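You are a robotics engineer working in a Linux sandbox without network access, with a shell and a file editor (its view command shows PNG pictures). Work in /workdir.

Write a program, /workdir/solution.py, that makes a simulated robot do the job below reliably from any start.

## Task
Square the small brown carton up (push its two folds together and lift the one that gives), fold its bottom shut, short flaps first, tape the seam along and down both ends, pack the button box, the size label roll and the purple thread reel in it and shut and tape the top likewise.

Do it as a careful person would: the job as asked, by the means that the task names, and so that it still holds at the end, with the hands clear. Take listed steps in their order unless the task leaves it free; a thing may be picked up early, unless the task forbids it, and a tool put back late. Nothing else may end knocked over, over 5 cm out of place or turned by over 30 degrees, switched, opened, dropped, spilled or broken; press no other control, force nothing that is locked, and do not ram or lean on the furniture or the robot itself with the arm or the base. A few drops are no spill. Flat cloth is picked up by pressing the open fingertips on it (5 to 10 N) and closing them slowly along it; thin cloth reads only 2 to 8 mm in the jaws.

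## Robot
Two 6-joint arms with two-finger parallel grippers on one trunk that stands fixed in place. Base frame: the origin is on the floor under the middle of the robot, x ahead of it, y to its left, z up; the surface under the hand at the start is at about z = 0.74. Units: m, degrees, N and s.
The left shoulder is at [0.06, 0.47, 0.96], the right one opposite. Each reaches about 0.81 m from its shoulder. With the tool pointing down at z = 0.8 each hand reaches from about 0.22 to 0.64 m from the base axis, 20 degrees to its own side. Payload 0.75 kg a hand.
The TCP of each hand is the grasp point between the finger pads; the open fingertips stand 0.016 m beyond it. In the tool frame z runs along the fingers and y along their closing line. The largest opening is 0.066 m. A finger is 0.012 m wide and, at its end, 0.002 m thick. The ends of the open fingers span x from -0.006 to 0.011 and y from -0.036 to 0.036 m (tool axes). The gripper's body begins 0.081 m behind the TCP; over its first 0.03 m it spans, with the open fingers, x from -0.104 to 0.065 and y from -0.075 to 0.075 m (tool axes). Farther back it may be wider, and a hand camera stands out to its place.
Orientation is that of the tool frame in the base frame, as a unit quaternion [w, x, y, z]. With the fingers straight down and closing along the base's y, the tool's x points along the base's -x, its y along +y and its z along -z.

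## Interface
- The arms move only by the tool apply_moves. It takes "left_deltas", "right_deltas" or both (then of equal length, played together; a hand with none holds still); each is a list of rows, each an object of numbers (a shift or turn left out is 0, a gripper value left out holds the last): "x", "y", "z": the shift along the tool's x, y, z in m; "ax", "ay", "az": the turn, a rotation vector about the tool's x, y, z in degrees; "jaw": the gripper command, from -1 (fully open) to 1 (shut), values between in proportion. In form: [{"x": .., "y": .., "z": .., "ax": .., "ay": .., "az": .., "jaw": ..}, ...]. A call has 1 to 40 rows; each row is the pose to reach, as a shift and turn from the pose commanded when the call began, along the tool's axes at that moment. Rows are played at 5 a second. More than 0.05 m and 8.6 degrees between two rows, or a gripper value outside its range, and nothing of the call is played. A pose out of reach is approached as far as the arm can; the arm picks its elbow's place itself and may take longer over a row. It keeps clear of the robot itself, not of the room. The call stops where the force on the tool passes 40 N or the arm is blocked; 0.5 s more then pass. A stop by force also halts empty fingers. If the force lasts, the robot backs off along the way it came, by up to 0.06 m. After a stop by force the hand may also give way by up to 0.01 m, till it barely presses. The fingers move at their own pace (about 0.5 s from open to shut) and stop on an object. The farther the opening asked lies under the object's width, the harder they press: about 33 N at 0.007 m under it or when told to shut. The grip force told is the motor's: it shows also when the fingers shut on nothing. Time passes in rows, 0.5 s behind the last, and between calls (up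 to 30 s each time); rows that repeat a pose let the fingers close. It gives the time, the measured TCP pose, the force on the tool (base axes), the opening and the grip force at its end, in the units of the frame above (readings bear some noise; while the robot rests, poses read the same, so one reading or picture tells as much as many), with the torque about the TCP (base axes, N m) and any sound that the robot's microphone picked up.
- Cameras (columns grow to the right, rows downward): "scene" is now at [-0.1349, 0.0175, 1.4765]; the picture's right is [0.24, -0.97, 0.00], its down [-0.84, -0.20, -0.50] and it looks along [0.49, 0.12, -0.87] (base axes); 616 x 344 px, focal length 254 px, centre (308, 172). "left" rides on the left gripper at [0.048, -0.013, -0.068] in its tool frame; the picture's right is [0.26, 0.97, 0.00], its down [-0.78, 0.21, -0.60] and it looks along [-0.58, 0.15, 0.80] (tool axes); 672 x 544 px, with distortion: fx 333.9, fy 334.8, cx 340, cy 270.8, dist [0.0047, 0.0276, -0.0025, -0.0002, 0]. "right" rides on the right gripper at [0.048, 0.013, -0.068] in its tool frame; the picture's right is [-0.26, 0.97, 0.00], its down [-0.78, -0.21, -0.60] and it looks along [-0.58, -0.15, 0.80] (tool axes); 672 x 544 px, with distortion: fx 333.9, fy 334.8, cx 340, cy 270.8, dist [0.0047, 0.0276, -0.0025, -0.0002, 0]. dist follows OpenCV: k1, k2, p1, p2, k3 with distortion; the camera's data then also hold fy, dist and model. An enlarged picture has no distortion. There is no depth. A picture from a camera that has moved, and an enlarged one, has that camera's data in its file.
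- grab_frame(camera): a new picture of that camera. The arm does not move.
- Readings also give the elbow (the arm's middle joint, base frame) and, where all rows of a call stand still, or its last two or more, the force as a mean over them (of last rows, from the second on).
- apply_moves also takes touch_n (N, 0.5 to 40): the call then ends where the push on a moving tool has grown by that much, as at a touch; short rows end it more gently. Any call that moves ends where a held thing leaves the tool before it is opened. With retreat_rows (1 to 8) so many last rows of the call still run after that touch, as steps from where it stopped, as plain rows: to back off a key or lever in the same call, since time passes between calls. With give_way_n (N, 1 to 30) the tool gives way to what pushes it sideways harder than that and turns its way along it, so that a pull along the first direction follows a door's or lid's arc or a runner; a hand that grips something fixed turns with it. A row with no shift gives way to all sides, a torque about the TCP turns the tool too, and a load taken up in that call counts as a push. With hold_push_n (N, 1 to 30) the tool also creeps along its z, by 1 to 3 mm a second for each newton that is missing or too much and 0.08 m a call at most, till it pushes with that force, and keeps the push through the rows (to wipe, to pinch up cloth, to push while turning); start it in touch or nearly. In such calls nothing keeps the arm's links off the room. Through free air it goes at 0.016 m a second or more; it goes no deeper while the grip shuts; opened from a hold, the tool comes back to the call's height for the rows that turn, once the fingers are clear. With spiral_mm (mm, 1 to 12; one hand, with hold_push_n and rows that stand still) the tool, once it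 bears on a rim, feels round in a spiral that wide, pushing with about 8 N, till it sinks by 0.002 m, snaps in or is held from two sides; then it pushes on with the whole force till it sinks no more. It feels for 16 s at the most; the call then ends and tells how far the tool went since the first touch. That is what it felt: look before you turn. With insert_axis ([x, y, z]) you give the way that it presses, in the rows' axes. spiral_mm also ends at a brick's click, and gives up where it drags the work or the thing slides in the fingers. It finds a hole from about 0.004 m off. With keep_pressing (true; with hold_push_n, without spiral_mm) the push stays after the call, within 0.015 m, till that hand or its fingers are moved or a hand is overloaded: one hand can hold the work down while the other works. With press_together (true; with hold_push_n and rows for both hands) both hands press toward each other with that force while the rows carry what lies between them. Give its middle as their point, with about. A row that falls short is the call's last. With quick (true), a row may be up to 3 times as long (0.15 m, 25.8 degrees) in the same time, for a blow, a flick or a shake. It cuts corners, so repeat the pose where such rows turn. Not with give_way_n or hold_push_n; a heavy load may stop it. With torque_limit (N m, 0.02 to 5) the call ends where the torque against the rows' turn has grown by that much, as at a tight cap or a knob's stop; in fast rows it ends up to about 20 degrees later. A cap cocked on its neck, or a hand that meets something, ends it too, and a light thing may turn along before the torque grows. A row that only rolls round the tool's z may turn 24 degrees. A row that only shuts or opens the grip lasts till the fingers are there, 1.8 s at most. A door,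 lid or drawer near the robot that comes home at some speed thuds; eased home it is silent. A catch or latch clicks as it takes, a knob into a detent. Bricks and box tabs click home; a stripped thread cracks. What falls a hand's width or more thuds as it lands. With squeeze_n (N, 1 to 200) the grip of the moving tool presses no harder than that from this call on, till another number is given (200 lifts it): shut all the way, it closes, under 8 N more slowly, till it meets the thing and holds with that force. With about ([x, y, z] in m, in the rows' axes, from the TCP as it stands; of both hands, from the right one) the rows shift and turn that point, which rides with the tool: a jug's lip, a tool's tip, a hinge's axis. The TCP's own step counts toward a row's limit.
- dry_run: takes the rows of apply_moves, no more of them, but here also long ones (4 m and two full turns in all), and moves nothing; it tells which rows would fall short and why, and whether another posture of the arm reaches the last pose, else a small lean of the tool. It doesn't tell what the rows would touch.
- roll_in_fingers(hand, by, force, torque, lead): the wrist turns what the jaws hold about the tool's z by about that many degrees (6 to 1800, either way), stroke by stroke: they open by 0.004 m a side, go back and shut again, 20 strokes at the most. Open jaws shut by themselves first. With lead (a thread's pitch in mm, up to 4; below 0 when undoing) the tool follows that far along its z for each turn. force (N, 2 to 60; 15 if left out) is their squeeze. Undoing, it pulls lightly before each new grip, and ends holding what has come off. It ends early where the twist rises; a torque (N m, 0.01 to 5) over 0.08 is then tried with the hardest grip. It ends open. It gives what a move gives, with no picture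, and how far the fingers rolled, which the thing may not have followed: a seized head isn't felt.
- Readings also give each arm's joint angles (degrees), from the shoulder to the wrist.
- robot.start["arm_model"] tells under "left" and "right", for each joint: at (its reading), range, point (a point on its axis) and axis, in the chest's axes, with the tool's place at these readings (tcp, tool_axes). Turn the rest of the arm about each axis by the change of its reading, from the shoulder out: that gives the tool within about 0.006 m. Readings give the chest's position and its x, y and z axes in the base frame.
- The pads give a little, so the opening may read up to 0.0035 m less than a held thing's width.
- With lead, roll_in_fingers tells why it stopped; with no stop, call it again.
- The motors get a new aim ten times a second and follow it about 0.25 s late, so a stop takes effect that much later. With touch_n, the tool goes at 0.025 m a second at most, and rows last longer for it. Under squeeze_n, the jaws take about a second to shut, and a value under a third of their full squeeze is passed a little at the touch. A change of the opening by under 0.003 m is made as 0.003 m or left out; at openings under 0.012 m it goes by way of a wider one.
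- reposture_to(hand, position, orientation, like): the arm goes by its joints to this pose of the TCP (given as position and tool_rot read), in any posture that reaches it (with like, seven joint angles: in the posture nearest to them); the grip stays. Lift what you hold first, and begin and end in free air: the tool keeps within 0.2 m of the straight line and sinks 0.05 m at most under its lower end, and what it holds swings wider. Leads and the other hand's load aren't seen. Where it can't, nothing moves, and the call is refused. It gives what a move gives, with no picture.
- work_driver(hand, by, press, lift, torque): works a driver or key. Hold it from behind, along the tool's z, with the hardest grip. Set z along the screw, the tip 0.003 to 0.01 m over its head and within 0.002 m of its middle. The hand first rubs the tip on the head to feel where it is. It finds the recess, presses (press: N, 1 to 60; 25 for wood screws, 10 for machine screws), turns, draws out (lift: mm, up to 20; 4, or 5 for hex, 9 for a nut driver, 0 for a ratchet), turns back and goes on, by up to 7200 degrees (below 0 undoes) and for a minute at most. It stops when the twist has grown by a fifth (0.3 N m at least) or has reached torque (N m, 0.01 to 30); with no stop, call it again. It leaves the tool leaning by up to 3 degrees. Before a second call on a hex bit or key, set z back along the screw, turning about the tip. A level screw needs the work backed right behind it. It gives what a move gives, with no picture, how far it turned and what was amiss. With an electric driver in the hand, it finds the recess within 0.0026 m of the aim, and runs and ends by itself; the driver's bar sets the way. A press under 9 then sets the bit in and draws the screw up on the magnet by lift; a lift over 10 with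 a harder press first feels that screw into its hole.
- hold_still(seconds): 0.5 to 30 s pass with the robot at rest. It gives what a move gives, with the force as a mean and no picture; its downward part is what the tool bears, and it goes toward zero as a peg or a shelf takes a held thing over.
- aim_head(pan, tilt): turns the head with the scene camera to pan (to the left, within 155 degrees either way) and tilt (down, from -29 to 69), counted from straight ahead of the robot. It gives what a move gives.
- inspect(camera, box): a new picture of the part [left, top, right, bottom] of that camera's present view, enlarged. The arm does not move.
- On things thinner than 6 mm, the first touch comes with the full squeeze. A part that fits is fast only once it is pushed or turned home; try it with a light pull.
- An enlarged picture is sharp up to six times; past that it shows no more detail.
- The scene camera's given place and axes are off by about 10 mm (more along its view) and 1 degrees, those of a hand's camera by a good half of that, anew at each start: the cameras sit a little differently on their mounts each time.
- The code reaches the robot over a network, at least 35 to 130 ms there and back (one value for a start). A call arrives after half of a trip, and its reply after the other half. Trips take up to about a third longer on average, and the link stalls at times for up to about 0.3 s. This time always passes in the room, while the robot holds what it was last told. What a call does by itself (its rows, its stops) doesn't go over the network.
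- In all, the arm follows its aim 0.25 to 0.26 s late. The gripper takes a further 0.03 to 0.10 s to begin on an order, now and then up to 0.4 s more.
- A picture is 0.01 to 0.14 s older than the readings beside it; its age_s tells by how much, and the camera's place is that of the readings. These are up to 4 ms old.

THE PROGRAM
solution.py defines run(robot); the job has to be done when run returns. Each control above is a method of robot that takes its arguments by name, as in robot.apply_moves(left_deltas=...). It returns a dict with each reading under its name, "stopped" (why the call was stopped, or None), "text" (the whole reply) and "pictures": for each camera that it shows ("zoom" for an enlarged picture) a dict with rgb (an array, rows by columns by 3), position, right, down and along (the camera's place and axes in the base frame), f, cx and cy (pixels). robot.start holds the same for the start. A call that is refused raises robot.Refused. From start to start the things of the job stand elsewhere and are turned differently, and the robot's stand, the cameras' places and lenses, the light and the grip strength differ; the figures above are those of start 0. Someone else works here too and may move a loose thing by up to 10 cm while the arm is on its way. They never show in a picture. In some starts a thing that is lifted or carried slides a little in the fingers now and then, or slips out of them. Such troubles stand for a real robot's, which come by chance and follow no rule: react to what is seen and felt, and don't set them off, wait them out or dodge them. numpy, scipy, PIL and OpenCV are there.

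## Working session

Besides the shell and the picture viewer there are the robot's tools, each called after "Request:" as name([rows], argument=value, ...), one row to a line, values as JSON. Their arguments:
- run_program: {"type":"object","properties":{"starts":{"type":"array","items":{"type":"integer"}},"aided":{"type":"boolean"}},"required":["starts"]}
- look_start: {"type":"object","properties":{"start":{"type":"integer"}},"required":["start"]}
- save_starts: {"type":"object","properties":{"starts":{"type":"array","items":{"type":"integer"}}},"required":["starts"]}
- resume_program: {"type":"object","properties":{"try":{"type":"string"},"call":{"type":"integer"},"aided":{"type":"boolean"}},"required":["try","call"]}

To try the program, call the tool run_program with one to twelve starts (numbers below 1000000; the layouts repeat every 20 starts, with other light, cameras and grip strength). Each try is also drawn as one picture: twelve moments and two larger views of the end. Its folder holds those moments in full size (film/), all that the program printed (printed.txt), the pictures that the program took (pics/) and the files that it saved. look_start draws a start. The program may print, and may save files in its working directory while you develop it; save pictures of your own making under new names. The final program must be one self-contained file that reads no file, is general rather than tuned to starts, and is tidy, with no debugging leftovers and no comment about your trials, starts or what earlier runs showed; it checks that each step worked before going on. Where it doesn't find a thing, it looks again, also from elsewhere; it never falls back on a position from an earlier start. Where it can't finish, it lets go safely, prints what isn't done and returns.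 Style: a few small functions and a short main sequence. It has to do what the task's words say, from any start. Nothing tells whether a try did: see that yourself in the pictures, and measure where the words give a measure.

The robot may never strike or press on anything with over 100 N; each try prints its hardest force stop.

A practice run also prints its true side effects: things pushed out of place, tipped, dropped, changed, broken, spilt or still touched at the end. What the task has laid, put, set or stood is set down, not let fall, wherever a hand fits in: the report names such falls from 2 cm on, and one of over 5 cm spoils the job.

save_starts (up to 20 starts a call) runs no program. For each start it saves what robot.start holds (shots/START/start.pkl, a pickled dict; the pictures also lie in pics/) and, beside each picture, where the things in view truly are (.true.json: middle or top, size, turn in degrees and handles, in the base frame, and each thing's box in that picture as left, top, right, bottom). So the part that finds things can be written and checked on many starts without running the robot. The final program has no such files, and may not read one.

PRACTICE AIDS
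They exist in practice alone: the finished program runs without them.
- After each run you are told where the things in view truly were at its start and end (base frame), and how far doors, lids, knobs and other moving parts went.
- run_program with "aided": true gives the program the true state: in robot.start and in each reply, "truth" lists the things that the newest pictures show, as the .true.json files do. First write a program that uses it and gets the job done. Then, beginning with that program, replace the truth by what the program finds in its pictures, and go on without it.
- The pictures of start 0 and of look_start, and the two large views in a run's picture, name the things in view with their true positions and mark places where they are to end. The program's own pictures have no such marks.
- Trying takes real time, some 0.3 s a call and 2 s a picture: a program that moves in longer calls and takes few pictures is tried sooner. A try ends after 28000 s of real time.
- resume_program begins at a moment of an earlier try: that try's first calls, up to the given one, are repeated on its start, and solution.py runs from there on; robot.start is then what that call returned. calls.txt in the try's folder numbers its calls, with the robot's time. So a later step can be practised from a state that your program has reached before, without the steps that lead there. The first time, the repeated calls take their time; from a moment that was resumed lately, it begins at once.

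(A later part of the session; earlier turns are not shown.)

```bash
cd /workdir && ls && wc -l src/* && cat src/a_arm.py
```

```text
build.sh
dev
fake.py
fake2.py
fk.sh
heard.py
lg.sh
lib.py
ls.sh
mk.sh
mont.py
names.py
ortho.py
pics
runs
shots
sl.sh
solution.py
src
start0
t
tp.sh
tr.sh
trs.sh
zs.sh
  388 src/a_arm.py
  323 src/b_see.py
  144 src/c_cal.py
  197 src/d_square.py
  320 src/e_shut.py
  149 src/f_goods.py
   33 src/z_main.py
 1554 total
"""Squares up a flat carton, tapes its bottom, packs three things in it and tapes it shut.

All poses are those of the fingertips, in the base frame: (position, tool axes, jaw opening).
The scene camera and the arms' joint offsets are calibrated against each other at the start.
"""
from contextlib import contextmanager, suppress
from dataclasses import dataclass, replace
from itertools import product

import cv2
import numpy as np
from scipy.optimize import least_squares, minimize
from scipy.spatial.transform import Rotation

X, Y, Z = np.eye(3)
TABLE = 0.74
DECK_EDGE, DECK_TOP = 0.176, 0.845
OPEN, SHUT = 0.066, 0.0
TCP_TO_TIP = 0.016


class Failed(Exception):
    """A step that could not be done."""


class Dropped(Failed):
    """What a hand was to carry has been missed or has slipped out of it."""


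# ---------------------------------------------------------------- geometry

def sin(degrees):
    return np.sin(np.radians(degrees))


def cos(degrees):
    return np.cos(np.radians(degrees))


def norm(vector):
    return float(np.linalg.norm(vector))


def unit(vector):
    return np.asarray(vector, float) / norm(vector)


def heading(yaw):
    return np.array([cos(yaw), sin(yaw), 0.0])


def yaw_of(vector):
    return float(np.degrees(np.arctan2(vector[1], vector[0])))


def wrap(angle, period=360):
    return (angle + period / 2) % period - period / 2


def at_height(point, z):
    return np.array([point[0], point[1], z], float)


def rot(axis, degrees):
    return Rotation.from_rotvec(unit(axis) * np.radians(degrees)).as_matrix()


def turn_between(first, second):
    """The rotation vector, in degrees and in the axes of the first, that leads to the second."""
    return np.degrees(Rotation.from_matrix(first.T @ second).as_rotvec())


def frame(fingers, closing):
    """Tool axes with the fingers along a direction and the closing line as near to another as can be."""
    z = unit(fingers)
    y = unit(closing - z * (z @ closing))
    return np.column_stack([np.cross(y, z), y, z])


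def aim(yaw, pitch):
    """Tool axes with the fingers toward yaw, pitched down, the closing line level and the big camera on top."""
    return frame(cos(pitch) * heading(yaw) - sin(pitch) * Z, heading(yaw + 90))


def cuboid(xs, ys, zs):
    return np.array(list(product(xs, ys, zs)), float)


def cylinder(radius, heights, x=0.0, y=0.0):
    return np.array([[x + radius * cos(a), y + radius * sin(a), z] for z in heights for a in range(0, 360, 15)])


# points on the open fingers, their rail, the small camera and the big one
HAND_HULL = np.vstack([*(cuboid(np.linspace(-1, 1, 3) * (0.005 + 0.4 * d), (-0.036 - d / 3, 0.036 + d / 3), (-d,)) for d in (0, 0.02, 0.04)),
                       cuboid((-0.028, 0.028), np.linspace(-0.075, 0.075, 7), (-0.097, -0.116)),
                       cuboid((0.065,), (-0.028, 0, 0.028), (-0.084, -0.116)),
                       cuboid((-0.11, -0.07), (-0.035, 0, 0.035), (-0.116, -0.156))])


# ---------------------------------------------------------------- arms

class Arm:
    """One arm: its kinematics, the pose that it is meant to have and the pose that it was last sent."""
    UPPER, FORE, HAND, KINK, REACH = 0.30594, 0.3, 0.21575, 11.25, 0.602
    LIMITS = np.array([[-175, 175], [-104, 100], [2, 178], [-175, 175], [8, 126], [-175, 175]], float)
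    FRICTION = np.array([0.18, 0.62, 0.4, 0.2, 0.15, 0.22])
    DROOP = np.array([0, 0.5, 0, 0, 0, 0])
    ELBOW_FLEX = 3.5

    def __init__(self, rig, name):
        self.rig, self.name = rig, name
        self.side = 1 if name == 'left' else -1
        self.shoulder = np.array([0.06, 0.47 * self.side, 0.96])
        self.offsets = np.zeros(6)
        self.hull, self.carrying, self.jaw = HAND_HULL, False, OPEN
        self.adopt()

    def links(self, q):
        """The level direction of the arm's plane, and the forearm's axes."""
        out = heading(-self.side * q[0])
        fore, across = sin(q[1] + q[2]) * out + cos(q[1] + q[2]) * Z, np.cross(Z, out)
        return out, np.column_stack([np.cross(across, fore), across, fore])

    def forward(self, q):
        out, fore = self.links(q)
        wrist = [-self.side * q[3], q[4], -self.side * q[5]]
        axes = fore @ Rotation.from_euler('ZYZ', wrist, degrees=True).as_matrix()
        elbow = self.shoulder + self.UPPER * (sin(q[1] + self.KINK) * out + cos(q[1] + self.KINK) * Z)
        return elbow + self.FORE * fore[:, 2] + self.HAND * axes[:, 2], axes

    def stretch(self, p, R):
        """The way from the shoulder to the wrist, its angle from upright, and how much farther the arm would reach."""
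        d = p - self.HAND * R[:, 2] - self.shoulder
        slope = np.degrees(np.arccos(d[2] / norm(d)))
        return d, slope, min(self.REACH, (self.UPPER + self.FORE) * cos(max(0, slope - 81))) - norm(d)

    def inverse(self, p, R, near=None):
        """Joint angles for a pose, or for the nearest one in reach; without near, the wrist is not flipped."""
        d, slope, spare = self.stretch(p, R)
        span = norm(d) + min(0, spare)
        upper, fore = (np.degrees(np.arccos((a * a + span * span - b * b) / (2 * a * span)))
                       for a, b in ((self.UPPER, self.FORE), (self.FORE, self.UPPER)))
        arm = [-self.side * yaw_of(d), slope - upper - self.KINK, upper + fore + self.KINK]
        M = self.links(arm)[1].T @ R
        q = np.array([*arm, -self.side * yaw_of(M[:, 2]), np.degrees(np.arccos(np.clip(M[2, 2], -1, 1))),
                      -self.side * yaw_of(M[2] * [-1, 1, 0])])
        if near is None:
            return q
        flipped = q * [1, 1, 1, 1, -1, 1] + [0, 0, 0, 180, 0, 180]
        return near + min((wrap(k - near) for k in (q, flipped)), key=norm)

    def error(self, q):
        """By how much the true joint angles exceed their readings."""
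        out, fore = self.links(q)
        lever = out @ (self.FORE * fore[:, 2] + self.HAND * self.forward(q)[1][:, 2])
        return self.offsets + [0, 0, self.ELBOW_FLEX * (lever - 0.36), 0, 0, 0]

    def margin(self, poses):
        """How easily a path is followed: the least room, in degrees or mm, to a joint limit or to full stretch."""
        q = np.degrees(np.unwrap(np.radians([self.inverse(p, R) for p, R, *_ in poses]), axis=0))
        spare = min(self.stretch(p, R)[2] for p, R, *_ in poses)
        return min((q - self.LIMITS[:, 0]).min(), (self.LIMITS[:, 1] - q).min(), 1000 * spare)

    def lowest(self, p, R):
        return p[2] + (self.hull @ R[2]).min()

    def deck_room(self, p, R):
        """How far the hand keeps off the robot's deck, as the robot itself reckons it."""
        q = self.inverse(p, R)
        p, R = self.forward(q - self.error(q))
        corners = p + self.hull @ R.T
        return np.maximum(corners[:, 0] - DECK_EDGE, corners[:, 2] - DECK_TOP).min()

    def reading(self, name):
        return self.rig.last[f'{self.name}_{name}']

    def read_joints(self):
        w, x, y, z = self.reading('tool_rot')
        R = Rotation.from_quat([x, y, z, w]).as_matrix()
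        coarse = np.delete(self.reading('joint angles'), 2)
        return self.inverse(np.array(self.reading('position')) + TCP_TO_TIP * R[:, 2], R, coarse)

    def measured(self):
        """The pose that the hand truly has."""
        q = self.read_joints()
        return self.forward(q + self.error(q))

    def where(self, point=(0, 0, 0)):
        p, R = self.measured()
        return p + R @ point

    def raw(self, q):
        """The TCP pose that the motors read at these motor angles."""
        p, R = self.forward(q)
        return p - TCP_TO_TIP * R[:, 2], R

    def adopt(self):
        """Takes the measured pose as the one meant, as the robot does after a stop."""
        q = self.read_joints()
        self.q, self.sent = q + self.error(q), self.raw(q)
        self.p, self.R = self.forward(self.q)
        self.bias, self.sliding, self.in_step = np.zeros(3), np.zeros(6), False

    def command(self, p, R, jaw):
        """Makes a pose the one meant and gives what to send for it, allowing for offsets, droop and friction."""
        q = self.inverse(p + self.bias, R, self.q)
        self.sliding = np.clip(self.sliding + (q - self.q) / 0.08, -1, 1)
        self.p, self.R, self.jaw, self.q = p, R, jaw, q
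        motor = q - self.error(q) - self.DROOP + self.FRICTION * self.sliding
        motor[2] = max(motor[2], 18.0)
        return self.raw(motor)

    def row(self, start, pose, jaw):
        values = (*(start[1].T @ (pose[0] - start[0])), *turn_between(start[1], pose[1]), 1 - 2 * jaw / OPEN)
        return dict(zip(('x', 'y', 'z', 'ax', 'ay', 'az', 'jaw'), map(float, values)))

    def move(self, p=None, R=None, jaw=None, **options):
        return self.rig.move({self: [(p, R, jaw)]}, **options)

    def shift(self, by, **options):
        return self.move(self.p + by, **options)

    def follow(self, path, **options):
        return self.rig.move({self: path}, **options)

    def creep(self, points):
        """Goes through points that lie close together, correcting its aim at each."""
        for p in points:
            self.move(p, step=0.003)
            self.bias = self.bias + 0.8 * (self.p - self.where())

    def feel(self):
        """Lowers the hand till it touches, twice at the same height, and gives that height."""
        for _ in range(4):
            height = self.p[2]
            if not self.shift(-0.03 * Z, step=0.003, touch_n=12) and self.p[2] > height - 0.002:
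                return self.p[2]
        raise Failed('nothing was felt under the hand')

    def grip(self, jaw):
        """Sets the opening, slowly."""
        self.hull, self.carrying = HAND_HULL, False
        for _ in range(3):
            width = min(self.reading('width'), OPEN)
            steps = max(1, int(abs(jaw - width) / 0.005))
            if self.follow([(None, None, float(w)) for w in np.linspace(width, jaw, steps + 1)[1:].clip(0, OPEN)]):
                return

    def take(self, least_width):
        """Shuts the fingers on something that is to be carried."""
        self.grip(SHUT)
        self.carrying = True
        if self.reading('width') < least_width:
            raise Dropped('the fingers shut on nothing')


def fill_in(arm, path):
    """The way points of a path, behind the arm's present pose, with what is left out kept from before."""
    poses = [(arm.p, arm.R, arm.jaw)]
    for point in path:
        point = tuple(point) + (None,) * (3 - len(point))
        poses.append(tuple(old if new is None else new for new, old in zip(point, poses[-1])))
    return poses


def subdivide(paths, step, turn):
    """Cuts the arms' paths alike into rows that shift and turn no more than step and turn."""
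    full = {arm: fill_in(arm, path) for arm, path in paths.items()}
    rows = {arm: [] for arm in paths}
    for k in range(len(next(iter(paths.values())))):
        legs = {arm: (poses[k + 1][0] - poses[k][0], turn_between(poses[k][1], poses[k + 1][1])) for arm, poses in full.items()}
        count = int(max(max(norm(d) / step, norm(r) / turn) for d, r in legs.values()) + 0.999) or 1
        for arm, (d, r) in legs.items():
            (p, R, _), jaw = full[arm][k], full[arm][k + 1][2]
            rows[arm] += [(p + d * t, R @ Rotation.from_rotvec(np.radians(r) * t).as_matrix(), jaw)
                          for t in np.arange(1, count + 1) / count]
    return rows


class Rig:
    """The robot: both arms, the scene camera and what was heard."""
    PARK = {'left': np.array([0.27, 0.36, 1.06]), 'right': np.array([0.27, -0.54, 1.06])}

    def __init__(self, robot):
        self.robot, self.last, self.heard = robot, robot.start, ''
        self.left, self.right = Arm(self, 'left'), Arm(self, 'right')
        self.camera_error, self.colour_gain, self.scene = np.zeros(6), np.ones(3), robot.start['pictures']['scene']
        self.carton = self.gun = self.gun_home = self.grip = self.goods = self.spot = self.back = None

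    def call(self, name, **arguments):
        reply = getattr(self.robot, name)(**arguments)
        if 'left_position' in reply:
            self.last = reply
        self.heard += str(reply.get('heard') or '')
        return reply

    def wait(self, seconds):
        self.call('hold_still', seconds=seconds)

    def move(self, paths, step=0.03, turn=5.5, **options):
        """Plays {arm: [pose, ...]} for one arm or both together; tells whether it ran to its end."""
        rows = subdivide(paths, step, turn)
        for first in range(0, len(next(iter(rows.values()))), 28):
            deltas = {}
            for arm, poses in rows.items():
                start = arm.sent
                deltas[f'{arm.name}_deltas'] = []
                for p, R, jaw in poses[first:first + 28]:
                    arm.sent = arm.command(p, R, jaw)
                    deltas[f'{arm.name}_deltas'].append(arm.row(start, arm.sent, jaw))
            reply = self.call('apply_moves', **deltas, **options)
            if reply['stopped'] or 'out of reach' in reply['text']:
                for arm in rows:
                    arm.adopt()
                if 'held thing' in str(reply['stopped']) and any(arm.carrying for arm in rows):
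                    raise Dropped('something slipped out of the fingers')
                return False
        return True

    def settle(self, *arms, point=(0, 0, 0), within=0.0015):
        """Corrects the aim of hands in free air till they stand where they are meant to."""
        for _ in range(4):
            misses = {arm: arm.p + arm.R @ point - arm.where(point) for arm in arms}
            misses = {arm: miss for arm, miss in misses.items() if norm(miss) > within}
            if not misses:
                return
            for arm, miss in misses.items():
                arm.bias = arm.bias + 0.8 * miss * min(1, 0.015 / norm(miss))
            self.move({arm: [()] for arm in misses})

    def travel(self, goals):
        """Goes by the joints to {arm: pose} through free air, no lower than the lower end."""
        ends = {arm: arm.inverse(*goal[:2]) for arm, goal in goals.items()}
        count = 1 + int(max(np.abs(q - arm.q).max() for arm, q in ends.items()) / 4)
        paths = {}
        for arm, q in ends.items():
            poses = [arm.forward(k) for k in np.linspace(arm.q, q, count + 1)]
            floor = min(arm.lowest(*poses[0]), arm.lowest(*poses[-1]))
            paths[arm] = [(p + max(0, floor - arm.lowest(p, R)) * Z, R, *goals[arm][2:]) for p, R in poses[1:]]
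            arm.bias = np.zeros(3)
        if not self.move(paths):
            raise Failed('an arm was held up on its way')

    def park(self, *arms, clear=0.99):
        """Lifts the hands to a clear height and takes them out of the camera's view."""
        self.move({arm: [(arm.p + max(0, min(0.14, clear - arm.lowest(arm.p, arm.R))) * Z,)] for arm in arms})
        self.travel({arm: (self.PARK[arm.name], aim(-40 * arm.side, 75)) for arm in arms})
        for arm in arms:
            if not arm.in_step:
                x, y, z, w = map(float, Rotation.from_matrix(arm.sent[1]).as_quat())
                self.call('reposture_to', hand=arm.name, position=arm.sent[0].tolist(), orientation=[w, x, y, z],
                          like=np.insert(arm.q, 2, 0).tolist())
                arm.in_step = True

    def withdraw(self):
        """Lets go of whatever is held and parks the hands."""
        for arm in (self.right, self.left):
            if arm.carrying:
                arm.grip(OPEN)
            if norm(arm.p - self.PARK[arm.name]) > 0.02:
                self.park(arm)

    @contextmanager
    def attempt(self):
        """A piece of work that is given up where its thing slips away; the hands are parked after it."""
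        with suppress(Dropped):
            yield
        self.withdraw()

    def turn_head(self, pan):
        """Turns the head, and with it the camera's error."""
        self.call('aim_head', pan=pan, tilt=52)
        pictures = self.scene, self.call('grab_frame', camera='scene')['pictures']['scene']
        before, after = (np.array([picture[k] for k in ('right', 'down', 'along')]) for picture in pictures)
        self.scene, self.camera_error = pictures[1], (self.camera_error.reshape(2, 3) @ before.T @ after).ravel()

    def overview(self, pan):
        self.turn_head(pan)
        return self.look(at_height(0.56 * heading(pan) - 0.1 * X, TABLE), 0.5)

    def look(self, point, half_width):
        """An enlarged picture of the scene round a point."""
        whole = View(self.scene, self.camera_error, self.colour_gain)
        half = whole.f * half_width / norm(point - whole.origin) * np.array([1, 0.56])
        middle = np.clip(whole.project(point), half, whole.val.shape[::-1] - half)
        box = [int(k) for k in (*(middle - half), *(middle + half))]
        return View(self.call('inspect', camera='scene', box=box)['pictures']['zoom'], self.camera_error, self.colour_gain)
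```

```bash
cd /workdir && cat src/b_see.py
```

```text
# ---------------------------------------------------------------- seeing

CARD_COLOUR = np.array([180.0, 143.0, 98.0])


class View:
    """A picture with its camera put right and its colours balanced on the carton's brown."""

    def __init__(self, picture, camera_error, colour_gain):
        self.picture = picture
        self.f, self.middle = picture['f'], np.array([picture['cx'], picture['cy']]) - 0.5
        self.place(camera_error)
        self.rgb = cv2.GaussianBlur(np.asarray(picture['rgb'], np.float32), (0, 0), 1.0) * np.float32(colour_gain)
        self.hue, self.sat, self.val = cv2.split(cv2.cvtColor(self.rgb / 255, cv2.COLOR_RGB2HSV))
        self.tape = self.colour(15, 36, 0.62) & (self.val > 0.25)
        self.card = self.colour(18, 42, 0.33) & (self.val > 0.12)
        self.white = (self.sat < 0.3) & (self.val > 0.5) & (self.rgb[..., 0] > 0.95 * self.rgb[..., 2])
        amber = self.colour(34, 62, 0.4) & (self.val > 0.4)
        self.masks = {'tape': self.tape, 'white': self.white, 'amber': amber, 'red': self.colour(-20, 13, 0.5),
                      'pale': self.white | self.colour(34, 70, 0.2), 'blue': self.colour(200, 240, 0.4),
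                      'purple': self.colour(255, 325, 0.3)}
        self.table = self.colour(180, 240, 0.07) & (self.sat < 0.38) & (self.val > 0.2)
        self.robot = ~self.card & ((self.val < 0.14) | (self.val < 0.28) & (self.sat < 0.45) | (self.val < 0.42) & (self.sat < 0.12))

    def place(self, camera_error):
        self.origin = np.array(self.picture['position']) + camera_error[:3]
        self.axes = Rotation.from_rotvec(camera_error[3:]).apply([self.picture[k] for k in ('right', 'down', 'along')])

    def colour(self, low_hue, high_hue, least_saturation):
        return ((self.hue - low_hue) % 360 < high_hue - low_hue) & (self.sat > least_saturation)

    def project(self, points):
        local = (points - self.origin) @ self.axes.T
        return self.middle + self.f * local[..., :2] / local[..., 2:]

    def ground(self, pixels, z):
        """The points at a height that these pixels show."""
        rays = (np.asarray(pixels) - self.middle) / self.f @ self.axes[:2] + self.axes[2]
        return self.origin + rays * (z - self.origin[2]) / rays[..., 2:]

    def outline(self, solids):
        """The mask of the pixels that some convex solids, given by their corners, cover."""
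        mask = np.zeros(self.val.shape, np.uint8)
        for corners in solids:
            cv2.fillConvexPoly(mask, cv2.convexHull((16 * self.project(corners)).astype(np.int32)), 1, cv2.LINE_8, 4)
        return mask

    def hide(self, solid):
        """Counts what lies within a solid's outline as part of the robot."""
        hidden = self.outline([solid]) > 0
        self.robot, self.white = self.robot | hidden, self.white & ~hidden

    def votes(self, mask):
        """1 for a pixel of the mask, 0 where the robot may hide it, else -1."""
        return np.where(mask, 1, np.where(self.robot, 0, -1)).astype(np.float32)

    def support(self, solids, votes):
        mask = self.outline(solids)
        return cv2.mean(votes, mask)[0] * cv2.countNonZero(mask)

    def share(self, solids, mask):
        """The part of the solids' outline that the mask fills, of all that the robot does not hide."""
        shown = (self.outline(solids) > 0) & (mask | ~self.robot)
        return float((mask & shown).sum() / max(1, shown.sum()))

    def blobs(self, mask, least_area, z):
        """The patches of a mask that are no smaller than an area in m2, as points at a height, the largest first."""
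        count, labels, stats, _ = cv2.connectedComponentsWithStats(cv2.medianBlur(mask.astype(np.uint8), 3))
        areas = stats[:, cv2.CC_STAT_AREA] * ((self.origin[2] - z) / self.axes[2, 2] / self.f) ** 2
        return [self.ground(np.argwhere(labels == k)[:, ::-1], z) for k in np.argsort(-areas) if k and areas[k] > least_area]


def climb(score, start, steps, rounds=5):
    """The parameters of the nearest peak of a score, by a pattern search with shrinking steps."""
    x, steps = np.array(start, float), np.array(steps, float)
    best = score(x)
    for _ in range(rounds):
        for _ in range(25):
            before = x
            for change in (*np.diag(steps), *np.diag(-steps), None):
                trial = 2 * x - before if change is None else x + change
                value = score(trial)
                if value > best:
                    x, best = trial, value
            if x is before:
                break
        steps /= 2
    return x


def slide(score, start, steps):
    """Like climb, for a score whose peak is a slanting ridge."""
    x = np.zeros(len(start))
    for size in (1, 0.5, -0.3):
        simplex = x + size * np.vstack([0 * x, np.eye(len(x))])
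        x = minimize(lambda k: -score(start + k * steps), x, method='Nelder-Mead',
                     options={'initial_simplex': simplex, 'xatol': 0.03, 'fatol': np.inf}).x
    return start + x * steps


def placed(solids, x, y, yaw=0.0):
    turn = rot(Z, yaw).T
    return [corners @ turn + [x, y, TABLE] for corners in solids]


def long_axis(points):
    """The yaw of the longer side of the least rectangle round some points."""
    _, (a, b), angle = cv2.minAreaRect(np.float32(points[:, :2] * 1000))
    return angle if a > b else angle + 90

# the carton, hinge to hinge
LENGTH, WIDTH, HEIGHT, FLAP, BOARD = 0.19, 0.129, 0.096, 0.066, 0.0035
EDGE = HEIGHT / 2 + FLAP
RIM_ON_FLAPS, RIM_ON_BOTTOM = TABLE + FLAP + HEIGHT, TABLE + BOARD + HEIGHT


def lying_carton(opening=2.0, tilt=0.0):
    """The carton's boards as it lies: x from its left fold, opened by an angle and tilted about that fold."""
    front, side = (size * np.array([cos(a), 0, sin(a)]) for size, a in ((LENGTH, tilt), (WIDTH, tilt + opening)))
    solids = []
    for start, along, upper in ((0 * X, front, -1), (front, side, -1), (0 * X, side, 1), (side, front, 1)):
        axes = np.array([unit(along), Y, upper * np.cross(unit(along), Y)])
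        reach = EDGE if along is front else EDGE - 0.004
        for inset, half in ((0, HEIGHT / 2), (0.003, reach)):
            solids.append(start + BOARD * Z + cuboid((inset, norm(along) - inset), (-half, half), (0, BOARD)) @ axes)
    return solids


@dataclass
class Flat:
    """The lying carton: the middle of its left fold, the yaw toward its right fold, and how far it is opened and tilted."""
    fold: np.ndarray
    yaw: float
    opening: float = 2.0
    tilt: float = 0.0

    @property
    def axes(self):
        return heading(self.yaw), heading(self.yaw + 90)

    def point(self, along, across=0.0, up=0.0):
        return self.fold + rot(Z, self.yaw) @ [along, across, up]

    def solids(self):
        return placed(lying_carton(self.opening, self.tilt), *self.fold[:2], self.yaw)


def fit_flat(view, guess, lifted=False):
    def model(k):
        return Flat(at_height(k, TABLE), *k[2:])

    votes = view.votes(view.card & ~view.tape)
    start, steps = [*guess.fold[:2], guess.yaw, guess.opening, guess.tilt], [0.008, 0.008, 2, 4, 2]
    size = 5 if lifted else 3
    return model(climb(lambda k: view.support(model(k).solids(), votes), start[:size], steps[:size]))


def find_flat(view):
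    """The flat carton in a picture, or None."""
    for points in view.blobs(view.card & ~view.tape, 0.02, TABLE + 0.008):
        yaw = wrap(long_axis(points) + 90, 180) - 90
        flat = fit_flat(view, Flat(points.mean(0) - (LENGTH + WIDTH) / 2 * heading(yaw), yaw))
        if view.share(flat.solids(), view.card) > 0.9:
            return flat
    return None


@dataclass
class Box:
    """The standing carton: its middle on the table, the yaw of its seam, the angle between its walls,
    the height of its rim, and how far its upper flaps are folded in (the right or near one first)."""
    middle: np.ndarray
    yaw: float
    angle: float = 90.0
    rim: float = RIM_ON_FLAPS
    long_flaps: tuple = (0.0, 0.0)
    short_flaps: tuple = (0.0, 0.0)

    @property
    def axes(self):
        return heading(self.yaw), heading(self.yaw + 90)

    def point(self, along, across=0.0, above_rim=0.0):
        return at_height(self.middle, self.rim) + rot(Z, self.yaw) @ [along, across, above_rim]

    def with_flap(self, kind, side, fold):
        return replace(self, **{kind: tuple(fold if k == side else old for k, old in zip((-1, 1), getattr(self, kind)))})

    def corner(self, along, across):
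        """The outer top corner on the side that two signs give."""
        return self.point(along * LENGTH / 2, across * BOARD) + across * WIDTH / 2 * heading(self.yaw + self.angle) \
            + along * BOARD / 2 * heading(self.yaw + self.angle - 90)

    def wall(self, along, across):
        """The middle of the flap hinge on the side that one sign gives, and the direction into the carton there."""
        if along:
            return self.point(along * LENGTH / 2, 0, -0.004), -along * heading(self.yaw + self.angle - 90)
        return self.point(0, across * BOARD / 2) + across * WIDTH / 2 * heading(self.yaw + self.angle), -across * self.axes[1]

    def solids(self):
        corners = [self.corner(*signs) for signs in product((-1, 1), repeat=2)]
        solids = [np.array(corners + [at_height(c, TABLE) for c in corners])]
        for side, long, short in zip((-1, 1), self.long_flaps, self.short_flaps):
            for ends, inward, fold, drop in (([self.corner(k, side) for k in (-1, 1)], self.yaw + 90, long, 0),
                                             ([self.corner(side, k) for k in (-1, 1)], self.yaw + self.angle - 90, short, 0.004)):
                hinge = np.array(ends) + 0.004 * unit(ends[1] - ends[0]) * [[1], [-1]] - drop * Z
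                solids.append(np.vstack([hinge, hinge + FLAP * (cos(fold) * Z - sin(fold) * side * heading(inward))]))
        return solids


def box_votes(view):
    """Votes for the standing carton; they count little next to white, for the leaflet's pictures are of the same brown."""
    near_white = cv2.distanceTransform(np.uint8(~view.white), cv2.DIST_L2, 3) < 0.025 * view.f
    return view.votes(view.card) * np.where(near_white & view.card, 0.3, 1).astype(np.float32) - view.white


def fit_box(view, votes, guess, free=None):
    """Fits the carton's place and yaw and, if named as free, its 'angle' or its 'long_flaps'."""
    def model(k):
        more = {'angle': k[-1], 'long_flaps': tuple(k[3:])}
        return replace(guess, middle=at_height(k, TABLE), yaw=k[2], **({free: more[free]} if free else {}))

    start = np.hstack([guess.middle[:2], guess.yaw, getattr(guess, free) if free else []])
    return model(slide(lambda k: view.support(model(k).solids(), votes), start, np.array([0.012, 0.012, 5, 8, 8])[:len(start)]))


FINGERS = np.vstack([cuboid((-0.004, 0.004), (-0.001, 0.001), (0,)), cuboid((-0.021, 0.021), (-0.014, 0.014), (-0.04,))])


def find_fingertip(view, p, R, within):
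    """The pixel of the shut fingertips that are expected at a pose, or None."""
    scale = view.f / ((p - view.origin) @ view.axes[2])
    size, pad = int(0.022 * scale), int(within * scale)
    expected = view.project(p)
    x, y = np.round(expected).astype(int)
    if not (size <= x < view.val.shape[1] - size and size <= y < view.val.shape[0] - size):
        return None
    wedge = view.outline([p + FINGERS @ R.T])[y - size:y + size + 1, x - size:x + size + 1] > 0
    disc = np.hypot(*np.mgrid[-size:size + 1, -size:size + 1]) <= size
    template = np.float32(disc * np.where(wedge, 1, -1) / disc.sum())
    dark = np.pad(np.float32(2 * np.clip((0.42 - view.val) / 0.16, 0, 1) * (view.sat < 0.45) - 1), pad)
    match = cv2.matchTemplate(dark[y - size:y + size + 2 * pad + 1, x - size:x + size + 2 * pad + 1], template, cv2.TM_CCORR)
    _, best, _, place = cv2.minMaxLoc(match)
    return expected + place - pad if best > 0.75 else None


@dataclass
class Thing:
    """A loose thing: its size, its parts (each with its colour and the colour that it covers),
    its place on the carton's floor, and where it was last seen."""
    name: str
    size: tuple
    parts: list
    slot: tuple = None
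    middle: np.ndarray = None
    yaw: float = 0.0

    @property
    def round(self):
        return self.size[0] == self.size[1]

    def point(self, along=0.0, across=0.0, up=0.0):
        return self.middle + rot(Z, self.yaw) @ [along, across, up]

    def gap(self, points):
        """How near some points come to it."""
        x, y, z = np.abs((points - self.middle) @ rot(Z, self.yaw)).T
        beside = np.hypot(x, y) - self.size[0] / 2 if self.round else np.maximum(x - self.size[0] / 2, y - self.size[1] / 2)
        return np.maximum(beside, z - self.size[2]).min()


def reel():
    parts = [(cylinder(0.0205, (0.004, 0.056)), 'purple', None), (cylinder(0.022, (0.055, 0.058)), 'pale', 'purple')]
    return Thing('the thread reel', (0.044, 0.044, 0.058), parts, (0.017, -0.031))


def label_roll():
    parts = [(cylinder(0.0115, (0.03,)), 'amber', 'white'), (cylinder(0.025, (0, 0.03)), 'white', None)]
    return Thing('the label roll', (0.05, 0.05, 0.03), parts, (0.034, 0.031))


def button_box():
    parts = [(cuboid((-0.0375, 0.0375), (-0.024, 0.024), (0, 0.032)), 'blue', None),
             (cuboid((-0.031, 0.031), (-0.018, 0.018), (0.032,)), 'white', 'blue')]
    return Thing('the button box', (0.075, 0.048, 0.032), parts, (-0.036, 0.02))


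def tape_gun():
    parts = [(cuboid((-0.06, 0.067), (-0.009, 0.009), (0.013, 0.045)), 'red', None),
             (cylinder(0.0505, (0.004, 0.054), 0.128, 0.0275), 'tape', None),
             (cylinder(0.036, (0.053,), 0.128, 0.0275), 'red', 'tape')]
    return Thing('the tape gun', (0.12, 0.022, 0.047), parts)


def find_thing(view, thing):
    """Notes where a picture shows the thing best; tells whether it shows it at all."""
    def score(k):
        return sum(view.support(placed([solid], *k), vote) for (solid, _, _), vote in zip(thing.parts, votes))

    def agreement(k):
        masks = [view.outline(placed([solid], *k)) > 0 for solid, _, _ in thing.parts]
        covered = sum((mask for mask, part in zip(masks, thing.parts) if part[2]), 0 * masks[0]) > 0
        shown = [mask if under else mask & ~covered for mask, (_, _, under) in zip(masks, thing.parts)]
        return min((mask & view.masks[part[1]]).sum() / max(1, mask.sum()) for mask, part in zip(shown, thing.parts))

    votes = [view.votes(view.masks[colour]) - (view.votes(view.masks[under]) if under else 0) for _, colour, under in thing.parts]
    first, colour, _ = thing.parts[0]
    fits = [climb(score, [*points.mean(0)[:2], wrap(long_axis(points), 180) + turn], [0.005, 0.005, 4])
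            for points in view.blobs(view.masks[colour], 1.2e-4, TABLE + first[:, 2].mean())[:12] for turn in (0, 180)]
    best = max(fits, key=agreement, default=None)
    if best is None or agreement(best) < 0.45:
        return False
    thing.middle, thing.yaw = at_height(best, TABLE), best[2]
    return True


def leaflet_front(view):
    """The x of the foot of the leaflet that stands behind the work."""
    for points in view.blobs(view.white, 0.01, TABLE)[:1]:
        bands = np.round(points[:, 1] / 0.02)
        return float(np.percentile([points[bands == k, 0].min() for k in np.unique(bands)], 25))
    return None
```

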